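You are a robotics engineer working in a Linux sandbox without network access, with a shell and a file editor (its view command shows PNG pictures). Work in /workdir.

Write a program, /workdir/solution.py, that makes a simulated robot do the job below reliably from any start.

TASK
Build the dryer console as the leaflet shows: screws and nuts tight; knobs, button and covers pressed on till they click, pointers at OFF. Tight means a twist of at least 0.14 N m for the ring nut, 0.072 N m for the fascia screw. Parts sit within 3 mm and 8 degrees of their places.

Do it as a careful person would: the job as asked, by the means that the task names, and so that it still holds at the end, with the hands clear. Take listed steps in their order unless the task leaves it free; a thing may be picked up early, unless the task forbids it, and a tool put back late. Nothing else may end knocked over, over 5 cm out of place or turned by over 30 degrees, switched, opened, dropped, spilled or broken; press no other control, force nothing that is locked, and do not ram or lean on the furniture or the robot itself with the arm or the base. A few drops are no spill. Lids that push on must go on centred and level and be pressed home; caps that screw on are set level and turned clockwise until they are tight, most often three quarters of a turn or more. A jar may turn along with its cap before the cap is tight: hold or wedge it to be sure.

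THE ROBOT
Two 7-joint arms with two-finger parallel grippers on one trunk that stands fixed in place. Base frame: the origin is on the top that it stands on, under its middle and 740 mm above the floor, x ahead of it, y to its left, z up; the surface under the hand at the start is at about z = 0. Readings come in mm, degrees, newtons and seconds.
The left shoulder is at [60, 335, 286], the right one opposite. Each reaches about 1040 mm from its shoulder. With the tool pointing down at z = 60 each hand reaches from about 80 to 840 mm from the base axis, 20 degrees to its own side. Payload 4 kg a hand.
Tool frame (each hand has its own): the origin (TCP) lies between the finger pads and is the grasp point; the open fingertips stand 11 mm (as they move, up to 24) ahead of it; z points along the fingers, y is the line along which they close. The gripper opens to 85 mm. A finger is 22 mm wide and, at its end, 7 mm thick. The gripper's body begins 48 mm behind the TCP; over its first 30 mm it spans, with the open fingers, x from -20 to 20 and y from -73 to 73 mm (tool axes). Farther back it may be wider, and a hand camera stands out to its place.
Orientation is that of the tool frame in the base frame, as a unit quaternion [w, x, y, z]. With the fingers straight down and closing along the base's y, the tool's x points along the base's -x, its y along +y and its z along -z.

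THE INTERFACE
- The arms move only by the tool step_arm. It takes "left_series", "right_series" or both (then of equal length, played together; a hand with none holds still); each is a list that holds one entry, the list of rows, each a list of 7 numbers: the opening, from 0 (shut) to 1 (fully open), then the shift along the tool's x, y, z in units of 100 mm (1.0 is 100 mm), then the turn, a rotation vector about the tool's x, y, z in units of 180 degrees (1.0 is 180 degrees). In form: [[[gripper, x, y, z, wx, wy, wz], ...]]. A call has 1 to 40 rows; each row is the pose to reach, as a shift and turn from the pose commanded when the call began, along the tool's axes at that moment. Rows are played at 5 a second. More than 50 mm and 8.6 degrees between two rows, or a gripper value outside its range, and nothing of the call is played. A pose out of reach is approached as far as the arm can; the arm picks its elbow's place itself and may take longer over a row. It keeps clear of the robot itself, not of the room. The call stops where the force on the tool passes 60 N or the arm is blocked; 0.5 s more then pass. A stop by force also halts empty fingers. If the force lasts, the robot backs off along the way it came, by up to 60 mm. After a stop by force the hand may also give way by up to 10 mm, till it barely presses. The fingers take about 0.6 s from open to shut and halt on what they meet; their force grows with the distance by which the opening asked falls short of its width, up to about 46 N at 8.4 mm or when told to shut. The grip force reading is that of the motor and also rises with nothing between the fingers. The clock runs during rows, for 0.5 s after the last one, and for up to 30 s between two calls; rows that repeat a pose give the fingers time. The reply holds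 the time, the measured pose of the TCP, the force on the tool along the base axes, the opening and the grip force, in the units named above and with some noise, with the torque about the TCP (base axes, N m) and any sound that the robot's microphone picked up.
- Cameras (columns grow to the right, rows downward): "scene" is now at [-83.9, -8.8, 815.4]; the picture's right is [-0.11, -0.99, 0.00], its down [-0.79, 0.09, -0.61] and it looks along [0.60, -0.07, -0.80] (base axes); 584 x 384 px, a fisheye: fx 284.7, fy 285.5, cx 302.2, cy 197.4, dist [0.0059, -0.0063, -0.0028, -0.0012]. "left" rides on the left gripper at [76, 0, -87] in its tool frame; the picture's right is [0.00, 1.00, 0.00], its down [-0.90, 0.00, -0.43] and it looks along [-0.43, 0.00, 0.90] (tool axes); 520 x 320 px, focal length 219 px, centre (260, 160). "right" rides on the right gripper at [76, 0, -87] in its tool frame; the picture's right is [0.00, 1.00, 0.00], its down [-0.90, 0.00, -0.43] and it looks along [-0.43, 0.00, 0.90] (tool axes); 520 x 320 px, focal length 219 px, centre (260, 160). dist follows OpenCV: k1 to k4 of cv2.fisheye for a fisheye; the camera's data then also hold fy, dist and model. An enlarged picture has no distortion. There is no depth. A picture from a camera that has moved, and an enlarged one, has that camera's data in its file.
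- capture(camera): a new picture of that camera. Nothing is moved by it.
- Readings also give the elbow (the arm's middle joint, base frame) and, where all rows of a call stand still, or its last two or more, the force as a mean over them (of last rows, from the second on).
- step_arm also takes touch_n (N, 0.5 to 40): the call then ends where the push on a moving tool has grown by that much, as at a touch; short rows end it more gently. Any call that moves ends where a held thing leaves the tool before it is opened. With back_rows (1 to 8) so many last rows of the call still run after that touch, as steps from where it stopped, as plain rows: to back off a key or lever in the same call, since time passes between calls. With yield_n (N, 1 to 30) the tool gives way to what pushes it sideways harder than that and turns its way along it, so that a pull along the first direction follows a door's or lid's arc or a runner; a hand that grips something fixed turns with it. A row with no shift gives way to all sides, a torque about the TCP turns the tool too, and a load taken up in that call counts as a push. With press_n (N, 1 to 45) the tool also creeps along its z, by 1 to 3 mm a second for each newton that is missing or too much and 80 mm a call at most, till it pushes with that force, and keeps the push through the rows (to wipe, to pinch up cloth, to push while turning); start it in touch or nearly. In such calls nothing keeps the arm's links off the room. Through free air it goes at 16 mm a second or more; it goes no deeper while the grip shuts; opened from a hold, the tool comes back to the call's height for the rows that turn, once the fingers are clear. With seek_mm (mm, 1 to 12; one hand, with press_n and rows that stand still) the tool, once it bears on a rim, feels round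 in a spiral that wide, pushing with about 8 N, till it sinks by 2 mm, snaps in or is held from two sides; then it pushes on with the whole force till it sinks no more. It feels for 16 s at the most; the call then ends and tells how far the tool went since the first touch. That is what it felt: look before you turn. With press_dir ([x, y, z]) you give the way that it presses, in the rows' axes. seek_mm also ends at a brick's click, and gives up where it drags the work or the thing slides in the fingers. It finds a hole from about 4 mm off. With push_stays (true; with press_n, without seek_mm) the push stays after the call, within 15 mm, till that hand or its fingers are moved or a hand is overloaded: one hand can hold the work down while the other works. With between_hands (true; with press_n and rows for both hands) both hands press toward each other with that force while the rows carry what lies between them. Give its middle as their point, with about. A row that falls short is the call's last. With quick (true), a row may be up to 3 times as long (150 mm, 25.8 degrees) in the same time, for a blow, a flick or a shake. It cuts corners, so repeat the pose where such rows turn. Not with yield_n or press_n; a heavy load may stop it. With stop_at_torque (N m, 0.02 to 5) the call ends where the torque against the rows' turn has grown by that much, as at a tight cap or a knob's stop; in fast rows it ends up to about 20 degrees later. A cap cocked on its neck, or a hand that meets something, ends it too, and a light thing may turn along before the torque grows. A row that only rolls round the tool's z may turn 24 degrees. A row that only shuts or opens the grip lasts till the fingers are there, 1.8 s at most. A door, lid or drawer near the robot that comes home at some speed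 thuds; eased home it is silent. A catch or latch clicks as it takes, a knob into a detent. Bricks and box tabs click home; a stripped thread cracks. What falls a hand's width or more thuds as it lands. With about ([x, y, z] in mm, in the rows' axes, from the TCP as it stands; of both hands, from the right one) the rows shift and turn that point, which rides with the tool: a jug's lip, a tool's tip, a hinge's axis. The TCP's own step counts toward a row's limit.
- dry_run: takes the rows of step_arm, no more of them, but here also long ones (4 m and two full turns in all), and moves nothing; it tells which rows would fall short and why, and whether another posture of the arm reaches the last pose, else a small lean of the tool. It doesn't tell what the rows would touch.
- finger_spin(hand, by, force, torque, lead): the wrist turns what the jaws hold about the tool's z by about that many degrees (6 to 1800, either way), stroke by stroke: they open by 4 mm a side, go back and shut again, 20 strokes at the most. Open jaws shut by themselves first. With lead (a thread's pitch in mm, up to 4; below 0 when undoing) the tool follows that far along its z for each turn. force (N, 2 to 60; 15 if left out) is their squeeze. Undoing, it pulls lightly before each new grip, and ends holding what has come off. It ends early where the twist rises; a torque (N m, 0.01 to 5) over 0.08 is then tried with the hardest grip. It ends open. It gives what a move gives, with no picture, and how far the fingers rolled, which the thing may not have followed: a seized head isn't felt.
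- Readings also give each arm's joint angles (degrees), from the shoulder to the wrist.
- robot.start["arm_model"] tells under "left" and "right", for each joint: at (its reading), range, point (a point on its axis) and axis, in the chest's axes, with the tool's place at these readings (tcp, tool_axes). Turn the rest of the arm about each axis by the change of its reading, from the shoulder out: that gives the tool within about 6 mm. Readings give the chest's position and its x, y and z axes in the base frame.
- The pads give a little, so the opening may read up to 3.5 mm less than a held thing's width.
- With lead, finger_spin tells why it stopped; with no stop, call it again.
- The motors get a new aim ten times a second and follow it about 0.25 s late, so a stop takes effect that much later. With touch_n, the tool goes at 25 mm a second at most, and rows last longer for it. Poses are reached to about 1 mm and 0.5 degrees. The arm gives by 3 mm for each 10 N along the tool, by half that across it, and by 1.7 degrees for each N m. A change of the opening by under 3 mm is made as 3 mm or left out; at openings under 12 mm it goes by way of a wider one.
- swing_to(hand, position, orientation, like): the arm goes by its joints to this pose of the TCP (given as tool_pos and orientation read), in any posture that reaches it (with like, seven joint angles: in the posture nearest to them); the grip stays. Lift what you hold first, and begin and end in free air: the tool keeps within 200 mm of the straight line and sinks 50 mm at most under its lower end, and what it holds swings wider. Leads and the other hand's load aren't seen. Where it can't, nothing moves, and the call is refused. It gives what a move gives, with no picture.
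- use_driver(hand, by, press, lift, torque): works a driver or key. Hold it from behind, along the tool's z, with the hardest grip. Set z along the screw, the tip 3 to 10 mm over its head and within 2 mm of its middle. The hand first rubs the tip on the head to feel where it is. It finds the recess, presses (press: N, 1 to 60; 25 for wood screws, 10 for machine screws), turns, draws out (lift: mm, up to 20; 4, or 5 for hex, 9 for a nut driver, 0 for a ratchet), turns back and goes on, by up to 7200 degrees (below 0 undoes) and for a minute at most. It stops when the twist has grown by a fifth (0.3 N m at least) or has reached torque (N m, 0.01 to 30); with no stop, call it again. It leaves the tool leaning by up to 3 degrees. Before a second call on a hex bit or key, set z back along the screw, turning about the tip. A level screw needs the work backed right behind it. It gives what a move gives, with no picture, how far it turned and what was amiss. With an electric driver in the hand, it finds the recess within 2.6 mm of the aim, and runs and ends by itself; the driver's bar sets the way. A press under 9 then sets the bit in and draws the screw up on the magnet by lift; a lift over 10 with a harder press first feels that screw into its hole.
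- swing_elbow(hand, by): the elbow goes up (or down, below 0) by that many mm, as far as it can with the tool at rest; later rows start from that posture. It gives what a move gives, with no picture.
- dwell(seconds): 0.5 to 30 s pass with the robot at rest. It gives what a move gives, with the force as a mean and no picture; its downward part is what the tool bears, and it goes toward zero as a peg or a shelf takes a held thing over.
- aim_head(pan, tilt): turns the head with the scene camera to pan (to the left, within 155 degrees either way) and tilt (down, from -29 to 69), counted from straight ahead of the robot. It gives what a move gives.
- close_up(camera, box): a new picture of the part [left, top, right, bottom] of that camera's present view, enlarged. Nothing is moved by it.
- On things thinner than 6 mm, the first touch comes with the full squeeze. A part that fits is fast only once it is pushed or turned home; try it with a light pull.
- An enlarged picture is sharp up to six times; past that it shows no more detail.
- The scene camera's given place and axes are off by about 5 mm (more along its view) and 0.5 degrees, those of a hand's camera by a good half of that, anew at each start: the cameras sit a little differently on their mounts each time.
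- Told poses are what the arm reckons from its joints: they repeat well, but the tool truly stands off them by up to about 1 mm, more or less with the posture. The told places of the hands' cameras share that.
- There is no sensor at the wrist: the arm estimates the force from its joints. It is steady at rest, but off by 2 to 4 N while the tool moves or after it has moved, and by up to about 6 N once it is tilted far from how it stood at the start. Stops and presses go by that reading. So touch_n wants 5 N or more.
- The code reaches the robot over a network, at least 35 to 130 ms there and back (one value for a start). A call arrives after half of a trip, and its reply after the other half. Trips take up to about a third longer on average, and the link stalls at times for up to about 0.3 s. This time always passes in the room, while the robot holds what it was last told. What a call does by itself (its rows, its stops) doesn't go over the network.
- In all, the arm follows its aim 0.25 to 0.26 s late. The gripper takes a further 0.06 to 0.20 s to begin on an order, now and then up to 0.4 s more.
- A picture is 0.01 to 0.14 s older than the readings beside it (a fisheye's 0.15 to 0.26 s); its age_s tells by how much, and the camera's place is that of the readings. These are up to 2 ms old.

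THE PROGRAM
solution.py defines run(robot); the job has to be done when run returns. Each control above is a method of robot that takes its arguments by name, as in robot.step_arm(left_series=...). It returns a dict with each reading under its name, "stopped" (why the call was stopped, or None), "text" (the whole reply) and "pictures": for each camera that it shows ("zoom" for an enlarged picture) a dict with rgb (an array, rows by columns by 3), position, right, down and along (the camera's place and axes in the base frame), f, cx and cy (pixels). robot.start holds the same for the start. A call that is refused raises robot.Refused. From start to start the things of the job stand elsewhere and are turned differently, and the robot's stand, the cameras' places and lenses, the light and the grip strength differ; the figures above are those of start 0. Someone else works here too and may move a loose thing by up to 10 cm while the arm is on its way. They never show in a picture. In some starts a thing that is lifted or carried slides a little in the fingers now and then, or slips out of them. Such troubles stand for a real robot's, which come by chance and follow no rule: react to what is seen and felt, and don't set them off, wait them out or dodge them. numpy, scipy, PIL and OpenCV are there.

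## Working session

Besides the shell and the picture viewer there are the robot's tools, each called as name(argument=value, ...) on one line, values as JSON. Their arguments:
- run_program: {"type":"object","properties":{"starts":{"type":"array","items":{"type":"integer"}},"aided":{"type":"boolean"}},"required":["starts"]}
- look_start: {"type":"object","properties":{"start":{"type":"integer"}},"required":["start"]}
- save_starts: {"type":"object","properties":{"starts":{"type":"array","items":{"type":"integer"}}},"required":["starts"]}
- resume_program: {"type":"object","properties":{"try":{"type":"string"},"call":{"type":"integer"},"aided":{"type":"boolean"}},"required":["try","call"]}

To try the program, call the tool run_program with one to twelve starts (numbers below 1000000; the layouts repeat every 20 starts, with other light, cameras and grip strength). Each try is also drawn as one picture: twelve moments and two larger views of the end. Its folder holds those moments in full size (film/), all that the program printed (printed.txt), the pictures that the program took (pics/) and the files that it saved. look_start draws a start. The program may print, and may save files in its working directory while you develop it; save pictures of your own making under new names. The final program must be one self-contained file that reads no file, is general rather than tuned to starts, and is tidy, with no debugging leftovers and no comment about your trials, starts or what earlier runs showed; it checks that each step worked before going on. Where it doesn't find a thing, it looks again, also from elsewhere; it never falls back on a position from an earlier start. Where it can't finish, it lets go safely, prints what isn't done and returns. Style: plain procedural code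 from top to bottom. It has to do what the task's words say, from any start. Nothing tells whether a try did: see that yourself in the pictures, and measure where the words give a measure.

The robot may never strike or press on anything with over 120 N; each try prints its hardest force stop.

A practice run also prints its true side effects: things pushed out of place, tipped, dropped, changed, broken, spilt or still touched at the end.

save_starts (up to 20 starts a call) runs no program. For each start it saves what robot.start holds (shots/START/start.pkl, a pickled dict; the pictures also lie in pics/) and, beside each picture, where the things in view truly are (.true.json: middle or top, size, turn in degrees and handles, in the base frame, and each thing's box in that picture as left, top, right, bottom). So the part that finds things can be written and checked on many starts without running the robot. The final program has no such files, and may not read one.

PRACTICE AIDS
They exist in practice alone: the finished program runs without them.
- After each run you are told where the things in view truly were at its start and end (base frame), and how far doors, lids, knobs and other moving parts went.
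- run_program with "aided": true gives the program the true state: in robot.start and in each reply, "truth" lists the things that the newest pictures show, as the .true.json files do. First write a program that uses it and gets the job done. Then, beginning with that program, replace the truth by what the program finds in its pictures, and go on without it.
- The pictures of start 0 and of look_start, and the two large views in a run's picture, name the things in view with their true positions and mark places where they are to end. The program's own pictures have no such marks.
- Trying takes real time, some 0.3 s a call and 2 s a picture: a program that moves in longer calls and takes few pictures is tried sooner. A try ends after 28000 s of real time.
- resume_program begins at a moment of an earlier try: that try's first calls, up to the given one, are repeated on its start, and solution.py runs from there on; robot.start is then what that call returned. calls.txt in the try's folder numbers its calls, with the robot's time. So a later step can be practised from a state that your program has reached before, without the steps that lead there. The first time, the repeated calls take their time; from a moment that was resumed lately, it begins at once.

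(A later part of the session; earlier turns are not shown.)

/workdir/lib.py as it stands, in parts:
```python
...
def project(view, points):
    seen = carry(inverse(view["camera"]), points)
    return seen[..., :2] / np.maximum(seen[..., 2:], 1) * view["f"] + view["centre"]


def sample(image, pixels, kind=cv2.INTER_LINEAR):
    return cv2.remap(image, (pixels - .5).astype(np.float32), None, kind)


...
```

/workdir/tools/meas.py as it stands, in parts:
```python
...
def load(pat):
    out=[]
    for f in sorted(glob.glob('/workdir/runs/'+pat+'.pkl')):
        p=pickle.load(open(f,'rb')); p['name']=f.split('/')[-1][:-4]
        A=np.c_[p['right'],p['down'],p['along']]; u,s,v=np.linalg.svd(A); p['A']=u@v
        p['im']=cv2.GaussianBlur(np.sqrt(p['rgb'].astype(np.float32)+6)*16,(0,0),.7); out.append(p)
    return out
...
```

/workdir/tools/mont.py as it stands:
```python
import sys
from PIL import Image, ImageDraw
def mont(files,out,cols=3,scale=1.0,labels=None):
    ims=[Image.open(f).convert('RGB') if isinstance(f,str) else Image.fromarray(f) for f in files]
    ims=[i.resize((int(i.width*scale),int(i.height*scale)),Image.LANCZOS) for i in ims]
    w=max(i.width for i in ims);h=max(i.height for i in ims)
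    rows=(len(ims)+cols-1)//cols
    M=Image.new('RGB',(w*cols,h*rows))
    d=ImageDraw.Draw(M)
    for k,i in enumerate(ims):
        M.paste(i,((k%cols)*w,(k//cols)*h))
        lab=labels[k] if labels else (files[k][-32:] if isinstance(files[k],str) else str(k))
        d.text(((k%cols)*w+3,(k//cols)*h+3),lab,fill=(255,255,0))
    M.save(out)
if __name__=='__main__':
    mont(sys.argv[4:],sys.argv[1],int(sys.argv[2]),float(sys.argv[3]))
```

run_program(starts=[0,1,2,3,4,5,6,7,8,9], aided=true)

```text
start 0: the program ran to its end; ended at 32 s after 31 calls; force stops 0; side effects: none; picture: runs/009_start0/film.png
truly, at the start (base frame, mm): console housing middle [508.0, -134.0, 17.0], turned 99.0 degrees; timer switch middle [632.0, -508.0, 32.0], turned 96.0 degrees; heat switch middle [560.0, -515.0, 32.0], turned 96.0 degrees; signal switch middle [704.0, -500.0, 32.0], turned 96.0 degrees; buzzer middle [697.0, -415.0, 17.0], turned 96.0 degrees; time display middle [623.0, -423.0, 21.0], turned 96.0 degrees; start switch middle [554.0, -431.0, 26.0], turned 96.0 degrees; console fascia middle [673.0, -126.0, 19.0], turned 93.0 degrees; ring nut middle [628.0, 233.0, 8.0], turned 95.0 degrees; control knob middle [632.0, 177.0, 17.0], turned 95.0 degrees; ring nut middle [562.0, 228.0, 8.0], turned 95.0 degrees; control knob middle [566.0, 171.0, 17.0], turned 95.0 degrees; ring nut middle [496.0, 223.0, 8.0], turned 95.0 degrees; control knob middle [501.0, 166.0, 17.0], turned 95.0 degrees; start button middle [412.0, 203.0, 11.0], turned 38.0 degrees; fascia screw middle [304.0, 197.0, 4.0], turned -21.0 degrees
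truly, at the end (base frame, mm): console housing middle [508.0, -134.0, 17.0], turned 99.0 degrees; timer switch middle [632.0, -508.0, 32.0], turned 96.0 degrees; heat switch middle [560.0, -515.0, 32.0], turned 96.0 degrees; signal switch middle [704.0, -500.0, 32.0], turned 96.0 degrees; buzzer middle [697.0, -415.0, 17.0], turned 96.0 degrees; time display middle [623.0, -423.0, 21.0], turned 96.0 degrees; start switch middle [554.0, -431.0, 26.0], turned 96.0 degrees; console fascia middle [673.0, -126.0, 19.0], turned 93.0 degrees; ring nut middle [628.0, 233.0, 8.0], turned 95.0 degrees; control knob middle [632.0, 177.0, 17.0], turned 95.0 degrees; ring nut middle [562.0, 228.0, 8.0], turned 95.0 degrees; control knob middle [566.0, 171.0, 17.0], turned 95.0 degrees; ring nut middle [496.0, 223.0, 8.0], turned 95.0 degrees; control knob middle [501.0, 166.0, 17.0], turned 95.0 degrees; start button middle [412.0, 203.0, 11.0], turned 38.0 degrees; fascia screw middle [304.0, 197.0, 4.0], turned -21.0 degrees

start 1: the program ran to its end; ended at 34 s after 31 calls; force stops 0; side effects: none; picture: runs/009_start1/film.png
truly, at the start (base frame, mm): console housing middle [502.0, -161.0, 17.0], turned 89.0 degrees; timer switch middle [593.0, -564.0, 32.0], turned 90.0 degrees; heat switch middle [521.0, -564.0, 32.0], turned 90.0 degrees; signal switch middle [665.0, -564.0, 32.0], turned 90.0 degrees; buzzer middle [668.0, -479.0, 17.0], turned 90.0 degrees; time display middle [593.0, -479.0, 21.0], turned 90.0 degrees; start switch middle [524.0, -479.0, 26.0], turned 90.0 degrees; console fascia middle [640.0, -166.0, 19.0], turned 80.0 degrees; ring nut middle [685.0, 224.0, 8.0], turned 91.0 degrees; control knob middle [686.0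, 167.0, 17.0], turned 91.0 degrees; control knob middle [620.0, 166.0, 17.0], turned 91.0 degrees; ring nut middle [553.0, 222.0, 8.0], turned 91.0 degrees; control knob middle [554.0, 165.0, 17.0], turned 91.0 degrees; start button middle [445.0, 158.0, 11.0], turned -141.0 degrees; fascia screw middle [322.0, 61.0, 4.0], turned -164.0 degrees; end cover middle [435.0, -561.0, 15.0], turned 90.0 degrees
truly, at the end (base frame, mm): console housing middle [502.0, -161.0, 17.0], turned 89.0 degrees; timer switch middle [593.0, -564.0, 32.0], turned 90.0 degrees; heat switch middle [521.0, -564.0, 32.0], turned 90.0 degrees; signal switch middle [665.0, -564.0, 32.0], turned 90.0 degrees; buzzer middle [668.0, -479.0, 17.0], turned 90.0 degrees; time display middle [593.0, -479.0, 21.0], turned 90.0 degrees; start switch middle [524.0, -479.0, 26.0], turned 90.0 degrees; console fascia middle [640.0, -166.0, 19.0], turned 80.0 degrees; ring nut middle [685.0, 224.0, 8.0], turned 91.0 degrees; control knob middle [686.0, 167.0, 17.0], turned 91.0 degrees; ring nut middle [619.0, 223.0, 8.0], turned 91.0 degrees; control knob middle [620.0, 166.0, 17.0], turned 91.0 degrees; ring nut middle [553.0, 222.0, 8.0], turned 91.0 degrees; control knob middle [554.0, 165.0, 17.0], turned 91.0 degrees; start button middle [445.0, 158.0, 11.0], turned -141.0 degrees; fascia screw middle [322.0, 61.0, 4.0], turned -164.0 degrees

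start 2: the program ran to its end; ended at 30 s after 31 calls; force stops 0; side effects: none; picture: runs/009_start2/film.png
truly, at the start (base frame, mm): console housing middle [460.0, -232.0, 17.0], turned 83.0 degrees; timer switch middle [586.0, -636.0, 32.0], turned 88.0 degrees; heat switch middle [514.0, -634.0, 32.0], turned 88.0 degrees; signal switch middle [658.0, -638.0, 32.0], turned 88.0 degrees; buzzer middle [664.0, -553.0, 17.0], turned 88.0 degrees; time display middle [589.0, -551.0, 21.0], turned 88.0 degrees; start switch middle [520.0, -549.0, 26.0], turned 88.0 degrees; console fascia middle [601.0, -232.0, 19.0], turned 88.0 degrees; ring nut middle [656.0, 127.0, 8.0], turned 92.0 degrees; control knob middle [658.0, 70.0, 17.0], turned 92.0 degrees; ring nut middle [590.0, 124.0, 8.0], turned 92.0 degrees; control knob middle [592.0, 67.0, 17.0], turned 92.0 degrees; ring nut middle [524.0, 122.0, 8.0], turned 92.0 degrees; control knob middle [526.0, 65.0, 17.0], turned 92.0 degrees; start button middle [442.0, 99.0, 11.0], turned -178.0 degrees; end cover middle [428.0, -628.0, 15.0], turned 88.0 degrees
truly, at the end (base frame, mm): console housing middle [460.0, -232.0, 17.0], turned 83.0 degrees; timer switch middle [586.0, -636.0, 32.0], turned 88.0 degrees; heat switch middle [514.0, -634.0, 32.0], turned 88.0 degrees; signal switch middle [658.0, -638.0, 32.0], turned 88.0 degrees; buzzer middle [664.0, -553.0, 17.0], turned 88.0 degrees; time display middle [589.0, -551.0, 21.0], turned 88.0 degrees; start switch middle [520.0, -549.0, 26.0], turned 88.0 degrees; console fascia middle [601.0, -232.0, 19.0], turned 88.0 degrees; ring nut middle [656.0, 127.0, 8.0], turned 92.0 degrees; control knob middle [658.0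, 70.0, 17.0], turned 92.0 degrees; ring nut middle [590.0, 124.0, 8.0], turned 92.0 degrees; control knob middle [592.0, 67.0, 17.0], turned 92.0 degrees; ring nut middle [524.0, 122.0, 8.0], turned 92.0 degrees; control knob middle [526.0, 65.0, 17.0], turned 92.0 degrees; start button middle [442.0, 99.0, 11.0], turned -178.0 degrees; fascia screw middle [287.0, 9.0, 4.0], turned -177.0 degrees

start 3: the program ran to its end; ended at 31 s after 31 calls; force stops 0; side effects: none; picture: runs/009_start3/film.png
truly, at the start (base frame, mm): console housing middle [455.0, -302.0, 17.0], turned 88.0 degrees; timer switch middle [580.0, -703.0, 32.0], turned 89.0 degrees; heat switch middle [508.0, -702.0, 32.0], turned 89.0 degrees; signal switch middle [652.0, -704.0, 32.0], turned 89.0 degrees; buzzer middle [656.0, -619.0, 17.0], turned 89.0 degrees; time display middle [581.0, -618.0, 21.0], turned 89.0 degrees; start switch middle [512.0, -617.0, 26.0], turned 89.0 degrees; console fascia middle [589.0, -308.0, 19.0], turned 80.0 degrees; ring nut middle [682.0, 68.0, 8.0], turned 96.0 degrees; control knob middle [688.0, 12.0, 17.0], turned 96.0 degrees; ring nut middle [616.0, 61.0, 8.0], turned 96.0 degrees; control knob middle [622.0, 5.0, 17.0], turned 96.0 degrees; ring nut middle [551.0, 54.0, 8.0], turned 96.0 degrees; control knob middle [557.0, -2.0, 17.0], turned 96.0 degrees; start button middle [456.0, 45.0, 11.0], turned -177.0 degrees; fascia screw middle [424.0, 76.0, 8.0], turned -75.0 degrees
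truly, at the end (base frame, mm): console housing middle [455.0, -302.0, 17.0], turned 88.0 degrees; timer switch middle [580.0, -703.0, 32.0], turned 89.0 degrees; heat switch middle [508.0, -702.0, 32.0], turned 89.0 degrees; signal switch middle [652.0, -704.0, 32.0], turned 89.0 degrees; buzzer middle [656.0, -619.0, 17.0], turned 89.0 degrees; time display middle [581.0, -618.0, 21.0], turned 89.0 degrees; start switch middle [512.0, -617.0, 26.0], turned 89.0 degrees; console fascia middle [589.0, -308.0, 19.0], turned 80.0 degrees; ring nut middle [682.0, 68.0, 8.0], turned 96.0 degrees; control knob middle [688.0, 12.0, 17.0], turned 96.0 degrees; ring nut middle [616.0, 61.0, 8.0], turned 96.0 degrees; control knob middle [622.0, 5.0, 17.0], turned 96.0 degrees; ring nut middle [551.0, 54.0, 8.0], turned 96.0 degrees; control knob middle [557.0, -2.0, 17.0], turned 96.0 degrees; start button middle [456.0, 45.0, 11.0], turned -177.0 degrees; fascia screw middle [424.0, 76.0, 8.0], turned -75.0 degrees

start 4: the program ran to its end; ended at 31 s after 31 calls; force stops 0; side effects: none; picture: runs/009_start4/film.png
truly, at the start (base frame, mm): console housing middle [470.0, -258.0, 17.0], turned 80.0 degrees; timer switch middle [590.0, -651.0, 32.0], turned 90.0 degrees; heat switch middle [518.0, -651.0, 32.0], turned 90.0 degrees; signal switch middle [662.0, -651.0, 32.0], turned 90.0 degrees; buzzer middle [664.0, -566.0, 17.0], turned 90.0 degrees; time display middle [589.0, -566.0, 21.0], turned 90.0 degrees; start switch middle [520.0, -566.0, 26.0], turned 90.0 degrees; console fascia middle [671.0, -253.0, 19.0], turned 98.0 degrees; ring nut middle [671.0, 91.0, 8.0], turned 88.0 degrees; control knob middle [669.0, 34.0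, 17.0], turned 88.0 degrees; ring nut middle [605.0, 93.0, 8.0], turned 88.0 degrees; control knob middle [603.0, 36.0, 17.0], turned 88.0 degrees; ring nut middle [539.0, 96.0, 8.0], turned 88.0 degrees; control knob middle [537.0, 39.0, 17.0], turned 88.0 degrees; fascia screw middle [475.0, 95.0, 8.0], turned -60.0 degrees; end cover middle [432.0, -648.0, 15.0], turned 90.0 degrees
truly, at the end (base frame, mm): console housing middle [470.0, -258.0, 17.0], turned 80.0 degrees; timer switch middle [590.0, -651.0, 32.0], turned 90.0 degrees; heat switch middle [518.0, -651.0, 32.0], turned 90.0 degrees; signal switch middle [662.0, -651.0, 32.0], turned 90.0 degrees; buzzer middle [664.0, -566.0, 17.0], turned 90.0 degrees; time display middle [589.0, -566.0, 21.0], turned 90.0 degrees; start switch middle [520.0, -566.0, 26.0], turned 90.0 degrees; console fascia middle [671.0, -253.0, 19.0], turned 98.0 degrees; ring nut middle [671.0, 91.0, 8.0], turned 88.0 degrees; control knob middle [669.0, 34.0, 17.0], turned 88.0 degrees; ring nut middle [605.0, 93.0, 8.0], turned 88.0 degrees; control knob middle [603.0, 36.0, 17.0], turned 88.0 degrees; ring nut middle [539.0, 96.0, 8.0], turned 88.0 degrees; control knob middle [537.0, 39.0, 17.0], turned 88.0 degrees; start button middle [472.0, 59.0, 11.0], turned -81.0 degrees; fascia screw middle [475.0, 95.0, 8.0], turned -60.0 degrees

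start 5: the program ran to its end; ended at 32 s after 31 calls; force stops 0; side effects: none; picture: runs/009_start5/film.png
truly, at the start (base frame, mm): console housing middle [530.0, -212.0, 17.0], turned 85.0 degrees; timer switch middle [563.0, -616.0, 32.0], turned 88.0 degrees; heat switch middle [492.0, -614.0, 32.0], turned 88.0 degrees; signal switch middle [635.0, -618.0, 32.0], turned 88.0 degrees; buzzer middle [641.0, -533.0, 17.0], turned 88.0 degrees; time display middle [566.0, -531.0, 21.0], turned 88.0 degrees; start switch middle [497.0, -529.0, 26.0], turned 88.0 degrees; console fascia middle [652.0, -243.0, 19.0], turned 81.0 degrees; ring nut middle [704.0, 146.0, 8.0], turned 90.0 degrees; control knob middle [704.0, 89.0, 17.0], turned 90.0 degrees; ring nut middle [638.0, 146.0, 8.0], turned 90.0 degrees; control knob middle [638.0, 89.0, 17.0], turned 90.0 degrees; ring nut middle [572.0, 145.0, 8.0], turned 90.0 degrees; control knob middle [572.0, 88.0, 17.0], turned 90.0 degrees; start button middle [488.0, 153.0, 11.0], turned 59.0 degrees; fascia screw middle [477.0, 83.0, 8.0], turned 0.0 degrees
truly, at the end (base frame, mm): console housing middle [530.0, -212.0, 17.0], turned 85.0 degrees; timer switch middle [563.0, -616.0, 32.0], turned 88.0 degrees; heat switch middle [492.0, -614.0, 32.0], turned 88.0 degrees; signal switch middle [635.0, -618.0, 32.0], turned 88.0 degrees; buzzer middle [641.0, -533.0, 17.0], turned 88.0 degrees; time display middle [566.0, -531.0, 21.0], turned 88.0 degrees; start switch middle [497.0, -529.0, 26.0], turned 88.0 degrees; console fascia middle [652.0, -243.0, 19.0], turned 81.0 degrees; ring nut middle [704.0, 146.0, 8.0], turned 90.0 degrees; control knob middle [704.0, 89.0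, 17.0], turned 90.0 degrees; ring nut middle [638.0, 146.0, 8.0], turned 90.0 degrees; control knob middle [638.0, 89.0, 17.0], turned 90.0 degrees; ring nut middle [572.0, 145.0, 8.0], turned 90.0 degrees; control knob middle [572.0, 88.0, 17.0], turned 90.0 degrees; start button middle [488.0, 153.0, 11.0], turned 59.0 degrees; fascia screw middle [477.0, 83.0, 8.0], turned 0.0 degrees

start 6: the program ran to its end; ended at 31 s after 31 calls; force stops 0; side effects: none; picture: runs/009_start6/film.png
truly, at the start (base frame, mm): console housing middle [503.0, -254.0, 17.0], turned 92.0 degrees; timer switch middle [599.0, -660.0, 32.0], turned 91.0 degrees; heat switch middle [527.0, -661.0, 32.0], turned 91.0 degrees; signal switch middle [671.0, -659.0, 32.0], turned 91.0 degrees; buzzer middle [673.0, -574.0, 17.0], turned 91.0 degrees; time display middle [598.0, -575.0, 21.0], turned 91.0 degrees; start switch middle [529.0, -575.0, 26.0], turned 91.0 degrees; console fascia middle [660.0, -247.0, 19.0], turned 97.0 degrees; ring nut middle [636.0, 119.0, 8.0], turned 89.0 degrees; control knob middle [635.0, 63.0, 17.0], turned 89.0 degrees; ring nut middle [570.0, 121.0, 8.0], turned 89.0 degrees; control knob middle [569.0, 64.0, 17.0], turned 89.0 degrees; ring nut middle [504.0, 122.0, 8.0], turned 89.0 degrees; control knob middle [503.0, 65.0, 17.0], turned 89.0 degrees; start button middle [440.0, 69.0, 11.0], turned 89.0 degrees; fascia screw middle [415.0, -43.0, 4.0], turned -37.0 degrees
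truly, at the end (base frame, mm): console housing middle [503.0, -254.0, 17.0], turned 92.0 degrees; timer switch middle [599.0, -660.0, 32.0], turned 91.0 degrees; heat switch middle [527.0, -661.0, 32.0], turned 91.0 degrees; signal switch middle [671.0, -659.0, 32.0], turned 91.0 degrees; buzzer middle [673.0, -574.0, 17.0], turned 91.0 degrees; time display middle [598.0, -575.0, 21.0], turned 91.0 degrees; start switch middle [529.0, -575.0, 26.0], turned 91.0 degrees; console fascia middle [660.0, -247.0, 19.0], turned 97.0 degrees; ring nut middle [636.0, 119.0, 8.0], turned 89.0 degrees; control knob middle [635.0, 63.0, 17.0], turned 89.0 degrees; ring nut middle [570.0, 121.0, 8.0], turned 89.0 degrees; control knob middle [569.0, 64.0, 17.0], turned 89.0 degrees; ring nut middle [504.0, 122.0, 8.0], turned 89.0 degrees; control knob middle [503.0, 65.0, 17.0], turned 89.0 degrees; start button middle [440.0, 69.0, 11.0], turned 89.0 degrees; fascia screw middle [415.0, -43.0, 4.0], turned -37.0 degrees

start 7: the program ran to its end; ended at 31 s after 31 calls; force stops 0; side effects: none; picture: runs/009_start7/film.png
truly, at the start (base frame, mm): console housing middle [466.0, -126.0, 17.0], turned 87.0 degrees; timer switch middle [596.0, -512.0, 32.0], turned 93.0 degrees; heat switch middle [524.0, -516.0, 32.0], turned 93.0 degrees; signal switch middle [668.0, -508.0, 32.0], turned 93.0 degrees; buzzer middle [666.0, -423.0, 17.0], turned 93.0 degrees; time display middle [591.0, -427.0, 21.0], turned 93.0 degrees; start switch middle [522.0, -431.0, 26.0], turned 93.0 degrees; console fascia middle [613.0, -123.0, 19.0], turned 96.0 degrees; ring nut middle [640.0, 249.0, 8.0], turned 89.0 degrees; control knob middle [639.0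, 192.0, 17.0], turned 89.0 degrees; ring nut middle [574.0, 251.0, 8.0], turned 89.0 degrees; control knob middle [573.0, 194.0, 17.0], turned 89.0 degrees; ring nut middle [508.0, 252.0, 8.0], turned 89.0 degrees; control knob middle [507.0, 195.0, 17.0], turned 89.0 degrees; start button middle [434.0, 259.0, 11.0], turned 94.0 degrees; end cover middle [438.0, -518.0, 15.0], turned 93.0 degrees
truly, at the end (base frame, mm): console housing middle [466.0, -126.0, 17.0], turned 87.0 degrees; timer switch middle [596.0, -512.0, 32.0], turned 93.0 degrees; heat switch middle [524.0, -516.0, 32.0], turned 93.0 degrees; signal switch middle [668.0, -508.0, 32.0], turned 93.0 degrees; buzzer middle [666.0, -423.0, 17.0], turned 93.0 degrees; time display middle [591.0, -427.0, 21.0], turned 93.0 degrees; start switch middle [522.0, -431.0, 26.0], turned 93.0 degrees; console fascia middle [613.0, -123.0, 19.0], turned 96.0 degrees; ring nut middle [640.0, 249.0, 8.0], turned 89.0 degrees; control knob middle [639.0, 192.0, 17.0], turned 89.0 degrees; ring nut middle [574.0, 251.0, 8.0], turned 89.0 degrees; control knob middle [573.0, 194.0, 17.0], turned 89.0 degrees; ring nut middle [508.0, 252.0, 8.0], turned 89.0 degrees; control knob middle [507.0, 195.0, 17.0], turned 89.0 degrees; start button middle [434.0, 259.0, 11.0], turned 94.0 degrees; fascia screw middle [436.0, 204.0, 8.0], turned -132.0 degrees

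start 8: the program ran to its end; ended at 36 s after 31 calls; force stops 0; side effects: none; picture: runs/009_start8/film.png
truly, at the start (base frame, mm): console housing middle [498.0, -133.0, 17.0], turned 91.0 degrees; timer switch middle [594.0, -521.0, 32.0], turned 93.0 degrees; heat switch middle [522.0, -524.0, 32.0], turned 93.0 degrees; signal switch middle [666.0, -518.0, 32.0], turned 93.0 degrees; buzzer middle [665.0, -433.0, 17.0], turned 93.0 degrees; time display middle [590.0, -436.0, 21.0], turned 93.0 degrees; start switch middle [521.0, -439.0, 26.0], turned 93.0 degrees; console fascia middle [644.0, -132.0, 19.0], turned 92.0 degrees; ring nut middle [617.0, 260.0, 8.0], turned 95.0 degrees; control knob middle [622.0, 203.0, 17.0], turned 95.0 degrees; ring nut middle [551.0, 255.0, 8.0], turned 95.0 degrees; control knob middle [556.0, 198.0, 17.0], turned 95.0 degrees; ring nut middle [485.0, 249.0, 8.0], turned 95.0 degrees; control knob middle [490.0, 192.0, 17.0], turned 95.0 degrees; start button middle [378.0, 166.0, 11.0], turned 108.0 degrees; fascia screw middle [383.0, 98.0, 4.0], turned 50.0 degrees
truly, at the end (base frame, mm): console housing middle [498.0, -133.0, 17.0], turned 91.0 degrees; timer switch middle [594.0, -521.0, 32.0], turned 93.0 degrees; heat switch middle [522.0, -524.0, 32.0], turned 93.0 degrees; signal switch middle [666.0, -518.0, 32.0], turned 93.0 degrees; buzzer middle [665.0, -433.0, 17.0], turned 93.0 degrees; time display middle [590.0, -436.0, 21.0], turned 93.0 degrees; start switch middle [521.0, -439.0, 26.0], turned 93.0 degrees; console fascia middle [644.0, -132.0, 19.0], turned 92.0 degrees; ring nut middle [617.0, 260.0, 8.0], turned 95.0 degrees; control knob middle [622.0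, 203.0, 17.0], turned 95.0 degrees; ring nut middle [551.0, 255.0, 8.0], turned 95.0 degrees; control knob middle [556.0, 198.0, 17.0], turned 95.0 degrees; ring nut middle [485.0, 249.0, 8.0], turned 95.0 degrees; control knob middle [490.0, 192.0, 17.0], turned 95.0 degrees; start button middle [378.0, 166.0, 11.0], turned 108.0 degrees; fascia screw middle [383.0, 98.0, 4.0], turned 50.0 degrees

start 9: the program ran to its end; ended at 33 s after 31 calls; force stops 0; side effects: none; picture: runs/009_start9/film.png
truly, at the start (base frame, mm): console housing middle [464.0, -285.0, 17.0], turned 93.0 degrees; timer switch middle [598.0, -673.0, 32.0], turned 92.0 degrees; heat switch middle [526.0, -675.0, 32.0], turned 92.0 degrees; signal switch middle [670.0, -671.0, 32.0], turned 92.0 degrees; buzzer middle [670.0, -586.0, 17.0], turned 92.0 degrees; time display middle [595.0, -588.0, 21.0], turned 92.0 degrees; start switch middle [526.0, -590.0, 26.0], turned 92.0 degrees; console fascia middle [631.0, -241.0, 19.0], turned 96.0 degrees; ring nut middle [650.0, 95.0, 8.0], turned 92.0 degrees; control knob middle [652.0, 38.0, 17.0], turned 92.0 degrees; ring nut middle [584.0, 93.0, 8.0], turned 92.0 degrees; control knob middle [586.0, 36.0, 17.0], turned 92.0 degrees; ring nut middle [518.0, 91.0, 8.0], turned 92.0 degrees; control knob middle [520.0, 34.0, 17.0], turned 92.0 degrees; start button middle [404.0, 17.0, 11.0], turned 97.0 degrees; fascia screw middle [259.0, -34.0, 4.0], turned -76.0 degrees
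truly, at the end (base frame, mm): console housing middle [464.0, -285.0, 17.0], turned 93.0 degrees; timer switch middle [598.0, -673.0, 32.0], turned 92.0 degrees; heat switch middle [526.0, -675.0, 32.0], turned 92.0 degrees; signal switch middle [670.0, -671.0, 32.0], turned 92.0 degrees; buzzer middle [670.0, -586.0, 17.0], turned 92.0 degrees; time display middle [595.0, -588.0, 21.0], turned 92.0 degrees; start switch middle [526.0, -590.0, 26.0], turned 92.0 degrees; console fascia middle [631.0, -241.0, 19.0], turned 96.0 degrees; ring nut middle [650.0, 95.0, 8.0], turned 92.0 degrees; control knob middle [652.0, 38.0, 17.0], turned 92.0 degrees; ring nut middle [584.0, 93.0, 8.0], turned 92.0 degrees; control knob middle [586.0, 36.0, 17.0], turned 92.0 degrees; ring nut middle [518.0, 91.0, 8.0], turned 92.0 degrees; control knob middle [520.0, 34.0, 17.0], turned 92.0 degrees; start button middle [404.0, 17.0, 11.0], turned 97.0 degrees; fascia screw middle [259.0, -34.0, 4.0], turned -76.0 degrees
```

run_program(starts=[10,11,12,13,14,15,16,17,18,19], aided=true)

```text
start 10: the program ran to its end; ended at 32 s after 31 calls; force stops 0; side effects: none; picture: runs/010_start10/film.png
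truly, at the start (base frame, mm): console housing middle [468.0, -112.0, 17.0], turned 97.0 degrees; timer switch middle [636.0, -495.0, 32.0], turned 95.0 degrees; heat switch middle [564.0, -502.0, 32.0], turned 95.0 degrees; signal switch middle [707.0, -488.0, 32.0], turned 95.0 degrees; buzzer middle [702.0, -403.0, 17.0], turned 95.0 degrees; time display middle [628.0, -410.0, 21.0], turned 95.0 degrees; start switch middle [559.0, -417.0, 26.0], turned 95.0 degrees; console fascia middle [663.0, -100.0, 19.0], turned 86.0 degrees; ring nut middle [636.0, 259.0, 8.0], turned 95.0 degrees; control knob middle [641.0, 202.0, 17.0], turned 95.0 degrees; ring nut middle [571.0, 253.0, 8.0], turned 95.0 degrees; control knob middle [575.0, 196.0, 17.0], turned 95.0 degrees; ring nut middle [505.0, 248.0, 8.0], turned 95.0 degrees; control knob middle [510.0, 191.0, 17.0], turned 95.0 degrees; start button middle [395.0, 227.0, 11.0], turned 106.0 degrees; end cover middle [478.0, -507.0, 15.0], turned 95.0 degrees
truly, at the end (base frame, mm): console housing middle [468.0, -112.0, 17.0], turned 97.0 degrees; timer switch middle [636.0, -495.0, 32.0], turned 95.0 degrees; heat switch middle [564.0, -502.0, 32.0], turned 95.0 degrees; signal switch middle [707.0, -488.0, 32.0], turned 95.0 degrees; buzzer middle [702.0, -403.0, 17.0], turned 95.0 degrees; time display middle [628.0, -410.0, 21.0], turned 95.0 degrees; start switch middle [559.0, -417.0, 26.0], turned 95.0 degrees; console fascia middle [663.0, -100.0, 19.0], turned 86.0 degrees; ring nut middle [636.0, 259.0, 8.0], turned 95.0 degrees; control knob middle [641.0, 202.0, 17.0], turned 95.0 degrees; ring nut middle [571.0, 253.0, 8.0], turned 95.0 degrees; control knob middle [575.0, 196.0, 17.0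], turned 95.0 degrees; ring nut middle [505.0, 248.0, 8.0], turned 95.0 degrees; control knob middle [510.0, 191.0, 17.0], turned 95.0 degrees; start button middle [395.0, 227.0, 11.0], turned 106.0 degrees; fascia screw middle [273.0, 162.0, 4.0], turned 65.0 degrees

start 11: the program ran to its end; ended at 31 s after 31 calls; force stops 0; side effects: none; picture: runs/010_start11/film.png
truly, at the start (base frame, mm): console housing middle [469.0, -152.0, 17.0], turned 97.0 degrees; timer switch middle [595.0, -550.0, 32.0], turned 92.0 degrees; heat switch middle [524.0, -553.0, 32.0], turned 92.0 degrees; signal switch middle [667.0, -547.0, 32.0], turned 92.0 degrees; buzzer middle [667.0, -462.0, 17.0], turned 92.0 degrees; time display middle [592.0, -465.0, 21.0], turned 92.0 degrees; start switch middle [523.0, -468.0, 26.0], turned 92.0 degrees; console fascia middle [615.0, -139.0, 19.0], turned 85.0 degrees; ring nut middle [646.0, 200.0, 8.0], turned 89.0 degrees; control knob middle [645.0, 143.0, 17.0], turned 89.0 degrees; ring nut middle [580.0, 201.0, 8.0], turned 89.0 degrees; control knob middle [579.0, 144.0, 17.0], turned 89.0 degrees; ring nut middle [514.0, 201.0, 8.0], turned 89.0 degrees; control knob middle [513.0, 144.0, 17.0], turned 89.0 degrees; start button middle [442.0, 150.0, 11.0], turned 3.0 degrees; end cover middle [437.0, -553.0, 15.0], turned 92.0 degrees
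truly, at the end (base frame, mm): console housing middle [469.0, -152.0, 17.0], turned 97.0 degrees; timer switch middle [595.0, -550.0, 32.0], turned 92.0 degrees; heat switch middle [524.0, -553.0, 32.0], turned 92.0 degrees; signal switch middle [667.0, -547.0, 32.0], turned 92.0 degrees; buzzer middle [667.0, -462.0, 17.0], turned 92.0 degrees; time display middle [592.0, -465.0, 21.0], turned 92.0 degrees; start switch middle [523.0, -468.0, 26.0], turned 92.0 degrees; console fascia middle [615.0, -139.0, 19.0], turned 85.0 degrees; ring nut middle [646.0, 200.0, 8.0], turned 89.0 degrees; control knob middle [645.0, 143.0, 17.0], turned 89.0 degrees; ring nut middle [580.0, 201.0, 8.0], turned 89.0 degrees; control knob middle [579.0, 144.0, 17.0], turned 89.0 degrees; ring nut middle [514.0, 201.0, 8.0], turned 89.0 degrees; control knob middle [513.0, 144.0, 17.0], turned 89.0 degrees; start button middle [442.0, 150.0, 11.0], turned 3.0 degrees; fascia screw middle [310.0, 175.0, 4.0], turned 156.0 degrees

start 12: the program ran to its end; ended at 32 s after 31 calls; force stops 0; side effects: none; picture: runs/010_start12/film.png
truly, at the start (base frame, mm): console housing middle [536.0, -218.0, 17.0], turned 100.0 degrees; timer switch middle [653.0, -593.0, 32.0], turned 96.0 degrees; heat switch middle [581.0, -601.0, 32.0], turned 96.0 degrees; signal switch middle [724.0, -585.0, 32.0], turned 96.0 degrees; buzzer middle [718.0, -500.0, 17.0], turned 96.0 degrees; time display middle [643.0, -509.0, 21.0], turned 96.0 degrees; start switch middle [575.0, -517.0, 26.0], turned 96.0 degrees; console fascia middle [671.0, -200.0, 19.0], turned 98.0 degrees; ring nut middle [656.0, 154.0, 8.0], turned 99.0 degrees; control knob middle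 [665.0, 98.0, 17.0], turned 99.0 degrees; ring nut middle [591.0, 143.0, 8.0], turned 99.0 degrees; control knob middle [600.0, 87.0, 17.0], turned 99.0 degrees; ring nut middle [526.0, 133.0, 8.0], turned 99.0 degrees; control knob middle [535.0, 76.0, 17.0], turned 99.0 degrees; start button middle [435.0, 55.0, 11.0], turned 147.0 degrees; end cover middle [496.0, -608.0, 15.0], turned 96.0 degrees
truly, at the end (base frame, mm): console housing middle [536.0, -218.0, 17.0], turned 100.0 degrees; timer switch middle [653.0, -593.0, 32.0], turned 96.0 degrees; heat switch middle [581.0, -601.0, 32.0], turned 96.0 degrees; signal switch middle [724.0, -585.0, 32.0], turned 96.0 degrees; buzzer middle [718.0, -500.0, 17.0], turned 96.0 degrees; time display middle [643.0, -509.0, 21.0], turned 96.0 degrees; start switch middle [575.0, -517.0, 26.0], turned 96.0 degrees; console fascia middle [671.0, -200.0, 19.0], turned 98.0 degrees; ring nut middle [656.0, 154.0, 8.0], turned 99.0 degrees; control knob middle [665.0, 98.0, 17.0], turned 99.0 degrees; ring nut middle [591.0, 143.0, 8.0], turned 99.0 degrees; control knob middle [600.0, 87.0, 17.0], turned 99.0 degrees; ring nut middle [526.0, 133.0, 8.0], turned 99.0 degrees; control knob middle [535.0, 76.0, 17.0], turned 99.0 degrees; start button middle [435.0, 55.0, 11.0], turned 147.0 degrees; fascia screw middle [308.0, 142.0, 4.0], turned 145.0 degrees

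start 13: the program ran to its end; ended at 35 s after 31 calls; force stops 0; side effects: none; picture: runs/010_start13/film.png
truly, at the start (base frame, mm): console housing middle [530.0, -250.0, 17.0], turned 88.0 degrees; timer switch middle [645.0, -651.0, 32.0], turned 92.0 degrees; heat switch middle [573.0, -653.0, 32.0], turned 92.0 degrees; signal switch middle [717.0, -649.0, 32.0], turned 92.0 degrees; buzzer middle [717.0, -564.0, 17.0], turned 92.0 degrees; time display middle [642.0, -566.0, 21.0], turned 92.0 degrees; start switch middle [573.0, -568.0, 26.0], turned 92.0 degrees; console fascia middle [665.0, -247.0, 19.0], turned 86.0 degrees; ring nut middle [671.0, 100.0, 8.0], turned 92.0 degrees; control knob middle [673.0, 43.0, 17.0], turned 92.0 degrees; ring nut middle [605.0, 98.0, 8.0], turned 92.0 degrees; control knob middle [607.0, 41.0, 17.0], turned 92.0 degrees; ring nut middle [539.0, 96.0, 8.0], turned 92.0 degrees; control knob middle [541.0, 39.0, 17.0], turned 92.0 degrees; start button middle [465.0, 109.0, 11.0], turned -112.0 degrees; end cover middle [487.0, -653.0, 15.0], turned 92.0 degrees
truly, at the end (base frame, mm): console housing middle [530.0, -250.0, 17.0], turned 88.0 degrees; timer switch middle [645.0, -651.0, 32.0], turned 92.0 degrees; heat switch middle [573.0, -653.0, 32.0], turned 92.0 degrees; signal switch middle [717.0, -649.0, 32.0], turned 92.0 degrees; buzzer middle [717.0, -564.0, 17.0], turned 92.0 degrees; time display middle [642.0, -566.0, 21.0], turned 92.0 degrees; start switch middle [573.0, -568.0, 26.0], turned 92.0 degrees; console fascia middle [665.0, -247.0, 19.0], turned 86.0 degrees; ring nut middle [671.0, 100.0, 8.0], turned 92.0 degrees; control knob middle [673.0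, 43.0, 17.0], turned 92.0 degrees; ring nut middle [605.0, 98.0, 8.0], turned 92.0 degrees; control knob middle [607.0, 41.0, 17.0], turned 92.0 degrees; ring nut middle [539.0, 96.0, 8.0], turned 92.0 degrees; control knob middle [541.0, 39.0, 17.0], turned 92.0 degrees; start button middle [465.0, 109.0, 11.0], turned -112.0 degrees; fascia screw middle [261.0, 3.0, 4.0], turned 136.0 degrees

start 14: the program ran to its end; ended at 31 s after 31 calls; force stops 0; side effects: none; picture: runs/010_start14/film.png
truly, at the start (base frame, mm): console housing middle [505.0, -261.0, 17.0], turned 96.0 degrees; timer switch middle [647.0, -658.0, 32.0], turned 95.0 degrees; heat switch middle [576.0, -664.0, 32.0], turned 95.0 degrees; signal switch middle [719.0, -651.0, 32.0], turned 95.0 degrees; buzzer middle [714.0, -566.0, 17.0], turned 95.0 degrees; time display middle [640.0, -573.0, 21.0], turned 95.0 degrees; start switch middle [571.0, -580.0, 26.0], turned 95.0 degrees; console fascia middle [652.0, -258.0, 19.0], turned 102.0 degrees; ring nut middle [577.0, 127.0, 8.0], turned 102.0 degrees; control knob middle [590.0, 72.0, 17.0], turned 102.0 degrees; ring nut middle [513.0, 113.0, 8.0], turned 102.0 degrees; control knob middle [525.0, 58.0, 17.0], turned 102.0 degrees; ring nut middle [448.0, 99.0, 8.0], turned 102.0 degrees; control knob middle [461.0, 43.0, 17.0], turned 102.0 degrees; start button middle [373.0, 8.0, 11.0], turned -163.0 degrees; end cover middle [490.0, -669.0, 15.0], turned 95.0 degrees
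truly, at the end (base frame, mm): console housing middle [505.0, -261.0, 17.0], turned 96.0 degrees; timer switch middle [647.0, -658.0, 32.0], turned 95.0 degrees; heat switch middle [576.0, -664.0, 32.0], turned 95.0 degrees; signal switch middle [719.0, -651.0, 32.0], turned 95.0 degrees; buzzer middle [714.0, -566.0, 17.0], turned 95.0 degrees; time display middle [640.0, -573.0, 21.0], turned 95.0 degrees; start switch middle [571.0, -580.0, 26.0], turned 95.0 degrees; console fascia middle [652.0, -258.0, 19.0], turned 102.0 degrees; ring nut middle [577.0, 127.0, 8.0], turned 102.0 degrees; control knob middle [590.0, 72.0, 17.0], turned 102.0 degrees; ring nut middle [513.0, 113.0, 8.0], turned 102.0 degrees; control knob middle [525.0, 58.0, 17.0], turned 102.0 degrees; ring nut middle [448.0, 99.0, 8.0], turned 102.0 degrees; control knob middle [461.0, 43.0, 17.0], turned 102.0 degrees; start button middle [373.0, 8.0, 11.0], turned -163.0 degrees; fascia screw middle [397.0, -39.0, 4.0], turned -170.0 degrees

start 15: the program ran to its end; ended at 34 s after 31 calls; force stops 0; side effects: none; picture: runs/010_start15/film.png
truly, at the start (base frame, mm): console housing middle [474.0, -169.0, 17.0], turned 87.0 degrees; timer switch middle [609.0, -561.0, 32.0], turned 91.0 degrees; heat switch middle [537.0, -562.0, 32.0], turned 91.0 degrees; signal switch middle [681.0, -559.0, 32.0], turned 91.0 degrees; buzzer middle [682.0, -474.0, 17.0], turned 91.0 degrees; time display middle [607.0, -476.0, 21.0], turned 91.0 degrees; start switch middle [538.0, -477.0, 26.0], turned 91.0 degrees; console fascia middle [609.0, -188.0, 19.0], turned 90.0 degrees; ring nut middle [667.0, 179.0, 8.0], turned 87.0 degrees; control knob middle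 [664.0, 122.0, 17.0], turned 87.0 degrees; ring nut middle [601.0, 182.0, 8.0], turned 87.0 degrees; control knob middle [598.0, 126.0, 17.0], turned 87.0 degrees; ring nut middle [535.0, 186.0, 8.0], turned 87.0 degrees; control knob middle [532.0, 129.0, 17.0], turned 87.0 degrees; start button middle [413.0, 218.0, 11.0], turned 121.0 degrees; fascia screw middle [474.0, 181.0, 8.0], turned -147.0 degrees
truly, at the end (base frame, mm): console housing middle [474.0, -169.0, 17.0], turned 87.0 degrees; timer switch middle [609.0, -561.0, 32.0], turned 91.0 degrees; heat switch middle [537.0, -562.0, 32.0], turned 91.0 degrees; signal switch middle [681.0, -559.0, 32.0], turned 91.0 degrees; buzzer middle [682.0, -474.0, 17.0], turned 91.0 degrees; time display middle [607.0, -476.0, 21.0], turned 91.0 degrees; start switch middle [538.0, -477.0, 26.0], turned 91.0 degrees; console fascia middle [609.0, -188.0, 19.0], turned 90.0 degrees; ring nut middle [667.0, 179.0, 8.0], turned 87.0 degrees; control knob middle [664.0, 122.0, 17.0], turned 87.0 degrees; ring nut middle [601.0, 182.0, 8.0], turned 87.0 degrees; control knob middle [598.0, 126.0, 17.0], turned 87.0 degrees; ring nut middle [535.0, 186.0, 8.0], turned 87.0 degrees; control knob middle [532.0, 129.0, 17.0], turned 87.0 degrees; start button middle [413.0, 218.0, 11.0], turned 121.0 degrees; fascia screw middle [474.0, 181.0, 8.0], turned -147.0 degrees

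start 16: the program ran to its end; ended at 33 s after 31 calls; force stops 0; side effects: none; picture: runs/010_start16/film.png
truly, at the start (base frame, mm): console housing middle [449.0, -144.0, 17.0], turned 87.0 degrees; timer switch middle [562.0, -558.0, 32.0], turned 87.0 degrees; heat switch middle [490.0, -554.0, 32.0], turned 87.0 degrees; signal switch middle [634.0, -561.0, 32.0], turned 87.0 degrees; buzzer middle [641.0, -477.0, 17.0], turned 87.0 degrees; time display middle [566.0, -473.0, 21.0], turned 87.0 degrees; start switch middle [497.0, -469.0, 26.0], turned 87.0 degrees; console fascia middle [635.0, -144.0, 19.0], turned 81.0 degrees; control knob middle [647.0, 194.0, 17.0], turned 157.0 degrees; end cover middle [404.0, -547.0, 15.0], turned 87.0 degrees; fascia screw middle [291.0, 87.0, 4.0], turned 172.0 degrees; end cover middle [408.0, -463.0, 15.0], turned 87.0 degrees; dryer console leaflet middle [571.0, 45.0, 162.0], turned 152.0 degrees; knob tray middle [550.0, 202.0, 9.0], turned 90.0 degrees; fascia rest middle [634.0, -144.0, 8.0], turned 81.0 degrees; switch tray middle [514.0, -510.0, 6.0], turned 87.0 degrees
truly, at the end (base frame, mm): console housing middle [449.0, -144.0, 17.0], turned 87.0 degrees; timer switch middle [562.0, -558.0, 32.0], turned 87.0 degrees; heat switch middle [490.0, -554.0, 32.0], turned 87.0 degrees; signal switch middle [634.0, -561.0, 32.0], turned 87.0 degrees; buzzer middle [641.0, -477.0, 17.0], turned 87.0 degrees; time display middle [566.0, -473.0, 21.0], turned 87.0 degrees; start switch middle [497.0, -469.0, 26.0], turned 87.0 degrees; console fascia middle [635.0, -144.0, 19.0], turned 81.0 degrees; ring nut middle [676.0, 199.0, 8.0], turned 91.0 degrees; control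 knob middle [674.0, 143.0, 17.0], turned 89.0 degrees; ring nut middle [609.0, 199.0, 8.0], turned 90.0 degrees; control knob middle [647.0, 194.0, 17.0], turned 157.0 degrees; ring nut middle [543.0, 199.0, 8.0], turned 90.0 degrees; control knob middle [547.0, 149.0, 17.0], turned 90.0 degrees; start button middle [448.0, 212.0, 11.0], turned -37.0 degrees; fascia screw middle [410.0, 219.0, 7.0], turned -71.0 degrees

start 17: the program ran to its end; ended at 34 s after 31 calls; force stops 0; side effects: none; picture: runs/010_start17/film.png
truly, at the start (base frame, mm): console housing middle [471.0, -171.0, 17.0], turned 91.0 degrees; timer switch middle [592.0, -562.0, 32.0], turned 90.0 degrees; heat switch middle [520.0, -562.0, 32.0], turned 90.0 degrees; signal switch middle [664.0, -562.0, 32.0], turned 90.0 degrees; buzzer middle [667.0, -477.0, 17.0], turned 90.0 degrees; time display middle [592.0, -477.0, 21.0], turned 90.0 degrees; start switch middle [523.0, -477.0, 26.0], turned 90.0 degrees; console fascia middle [681.0, -169.0, 19.0], turned 86.0 degrees; ring nut middle [684.0, 189.0, 8.0], turned 84.0 degrees; control knob middle [678.0, 132.0, 17.0], turned 84.0 degrees; ring nut middle [618.0, 195.0, 8.0], turned 84.0 degrees; control knob middle [613.0, 139.0, 17.0], turned 84.0 degrees; ring nut middle [553.0, 202.0, 8.0], turned 84.0 degrees; control knob middle [547.0, 145.0, 17.0], turned 84.0 degrees; start button middle [483.0, 180.0, 11.0], turned 55.0 degrees; fascia screw middle [361.0, 202.0, 4.0], turned -15.0 degrees
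truly, at the end (base frame, mm): console housing middle [471.0, -171.0, 17.0], turned 91.0 degrees; timer switch middle [592.0, -562.0, 32.0], turned 90.0 degrees; heat switch middle [520.0, -562.0, 32.0], turned 90.0 degrees; signal switch middle [664.0, -562.0, 32.0], turned 90.0 degrees; buzzer middle [667.0, -477.0, 17.0], turned 90.0 degrees; time display middle [592.0, -477.0, 21.0], turned 90.0 degrees; start switch middle [523.0, -477.0, 26.0], turned 90.0 degrees; console fascia middle [681.0, -169.0, 19.0], turned 86.0 degrees; ring nut middle [684.0, 189.0, 8.0], turned 84.0 degrees; control knob middle [678.0, 132.0, 17.0], turned 84.0 degrees; ring nut middle [618.0, 195.0, 8.0], turned 84.0 degrees; control knob middle [613.0, 139.0, 17.0], turned 84.0 degrees; ring nut middle [553.0, 202.0, 8.0], turned 84.0 degrees; control knob middle [547.0, 145.0, 17.0], turned 84.0 degrees; start button middle [483.0, 180.0, 11.0], turned 55.0 degrees; fascia screw middle [361.0, 202.0, 4.0], turned -15.0 degrees

start 18: the program ran to its end; ended at 29 s after 31 calls; force stops 0; side effects: none; picture: runs/010_start18/film.png
truly, at the start (base frame, mm): console housing middle [500.0, -158.0, 17.0], turned 87.0 degrees; timer switch middle [572.0, -549.0, 32.0], turned 89.0 degrees; heat switch middle [500.0, -549.0, 32.0], turned 89.0 degrees; signal switch middle [644.0, -550.0, 32.0], turned 89.0 degrees; buzzer middle [648.0, -465.0, 17.0], turned 89.0 degrees; time display middle [573.0, -464.0, 21.0], turned 89.0 degrees; start switch middle [504.0, -464.0, 26.0], turned 89.0 degrees; console fascia middle [648.0, -141.0, 19.0], turned 97.0 degrees; ring nut middle [656.0, 198.0, 8.0], turned 90.0 degrees; control knob middle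 [656.0, 141.0, 17.0], turned 90.0 degrees; ring nut middle [590.0, 197.0, 8.0], turned 90.0 degrees; control knob middle [590.0, 140.0, 17.0], turned 90.0 degrees; ring nut middle [524.0, 197.0, 8.0], turned 90.0 degrees; control knob middle [524.0, 140.0, 17.0], turned 90.0 degrees; start button middle [434.0, 164.0, 11.0], turned 19.0 degrees; fascia screw middle [383.0, 84.0, 4.0], turned 60.0 degrees
truly, at the end (base frame, mm): console housing middle [500.0, -158.0, 17.0], turned 87.0 degrees; timer switch middle [572.0, -549.0, 32.0], turned 89.0 degrees; heat switch middle [500.0, -549.0, 32.0], turned 89.0 degrees; signal switch middle [644.0, -550.0, 32.0], turned 89.0 degrees; buzzer middle [648.0, -465.0, 17.0], turned 89.0 degrees; time display middle [573.0, -464.0, 21.0], turned 89.0 degrees; start switch middle [504.0, -464.0, 26.0], turned 89.0 degrees; console fascia middle [648.0, -141.0, 19.0], turned 97.0 degrees; ring nut middle [656.0, 198.0, 8.0], turned 90.0 degrees; control knob middle [656.0, 141.0, 17.0], turned 90.0 degrees; ring nut middle [590.0, 197.0, 8.0], turned 90.0 degrees; control knob middle [590.0, 140.0, 17.0], turned 90.0 degrees; ring nut middle [524.0, 197.0, 8.0], turned 90.0 degrees; control knob middle [524.0, 140.0, 17.0], turned 90.0 degrees; start button middle [434.0, 164.0, 11.0], turned 19.0 degrees; fascia screw middle [383.0, 84.0, 4.0], turned 60.0 degrees

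start 19: the program ran to its end; ended at 33 s after 31 calls; force stops 0; side effects: none; picture: runs/010_start19/film.png
truly, at the start (base frame, mm): console housing middle [473.0, -119.0, 17.0], turned 98.0 degrees; timer switch middle [656.0, -501.0, 32.0], turned 93.0 degrees; heat switch middle [584.0, -505.0, 32.0], turned 93.0 degrees; signal switch middle [728.0, -498.0, 32.0], turned 93.0 degrees; buzzer middle [727.0, -413.0, 17.0], turned 93.0 degrees; time display middle [652.0, -416.0, 21.0], turned 93.0 degrees; start switch middle [583.0, -420.0, 26.0], turned 93.0 degrees; console fascia middle [618.0, -75.0, 19.0], turned 96.0 degrees; ring nut middle [636.0, 270.0, 8.0], turned 93.0 degrees; control knob middle [639.0, 213.0, 17.0], turned 93.0 degrees; ring nut middle [570.0, 266.0, 8.0], turned 93.0 degrees; control knob middle [573.0, 209.0, 17.0], turned 93.0 degrees; ring nut middle [504.0, 262.0, 8.0], turned 93.0 degrees; control knob middle [507.0, 205.0, 17.0], turned 93.0 degrees; start button middle [444.0, 204.0, 11.0], turned 93.0 degrees; fascia screw middle [444.0, 245.0, 8.0], turned 150.0 degrees
truly, at the end (base frame, mm): console housing middle [473.0, -119.0, 17.0], turned 98.0 degrees; timer switch middle [656.0, -501.0, 32.0], turned 93.0 degrees; heat switch middle [584.0, -505.0, 32.0], turned 93.0 degrees; signal switch middle [728.0, -498.0, 32.0], turned 93.0 degrees; buzzer middle [727.0, -413.0, 17.0], turned 93.0 degrees; time display middle [652.0, -416.0, 21.0], turned 93.0 degrees; start switch middle [583.0, -420.0, 26.0], turned 93.0 degrees; console fascia middle [618.0, -75.0, 19.0], turned 96.0 degrees; ring nut middle [636.0, 270.0, 8.0], turned 93.0 degrees; control knob middle [639.0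, 213.0, 17.0], turned 93.0 degrees; ring nut middle [570.0, 266.0, 8.0], turned 93.0 degrees; control knob middle [573.0, 209.0, 17.0], turned 93.0 degrees; ring nut middle [504.0, 262.0, 8.0], turned 93.0 degrees; control knob middle [507.0, 205.0, 17.0], turned 93.0 degrees; start button middle [444.0, 204.0, 11.0], turned 93.0 degrees; fascia screw middle [444.0, 245.0, 8.0], turned 150.0 degrees
```

```bash
cd /workdir; ls -ld --time-style=full-iso runs/009*/survey.pkl | cut -c45-; python3 - <<'E'
import pickle,sys,glob,numpy as np,cv2
sys.path.insert(0,'tools')
from mont import mont
from lib import *
ims=[]
for i in range(20):
    s=pickle.load(open(glob.glob(f'runs/0[01][09]_start{i}/survey.pkl')[0],'rb'));v=s['left_pan2']
    X,Y=np.meshgrid(np.arange(560,170,-1.),np.arange(300,-130,-1.15),indexing='ij')
    ims.append(sample(v['rgb'],project(v,np.dstack([X,Y,0*X+4]))))
mont(ims,'view/a.png',5,1)
E
```

```text
 12:50:49.238562517 +0000 runs/009_start0/survey.pkl
 12:50:54.314562731 +0000 runs/009_start1/survey.pkl
 12:50:27.799465240 +0000 runs/009_start2/survey.pkl
 12:50:27.014561580 +0000 runs/009_start3/survey.pkl
 12:50:30.450561725 +0000 runs/009_start4/survey.pkl
 12:50:33.386561849 +0000 runs/009_start5/survey.pkl
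 12:51:21.658563885 +0000 runs/009_start6/survey.pkl
 12:50:58.062562889 +0000 runs/009_start7/survey.pkl
 12:50:57.502562866 +0000 runs/009_start8/survey.pkl
 12:51:15.538563626 +0000 runs/009_start9/survey.pkl
```

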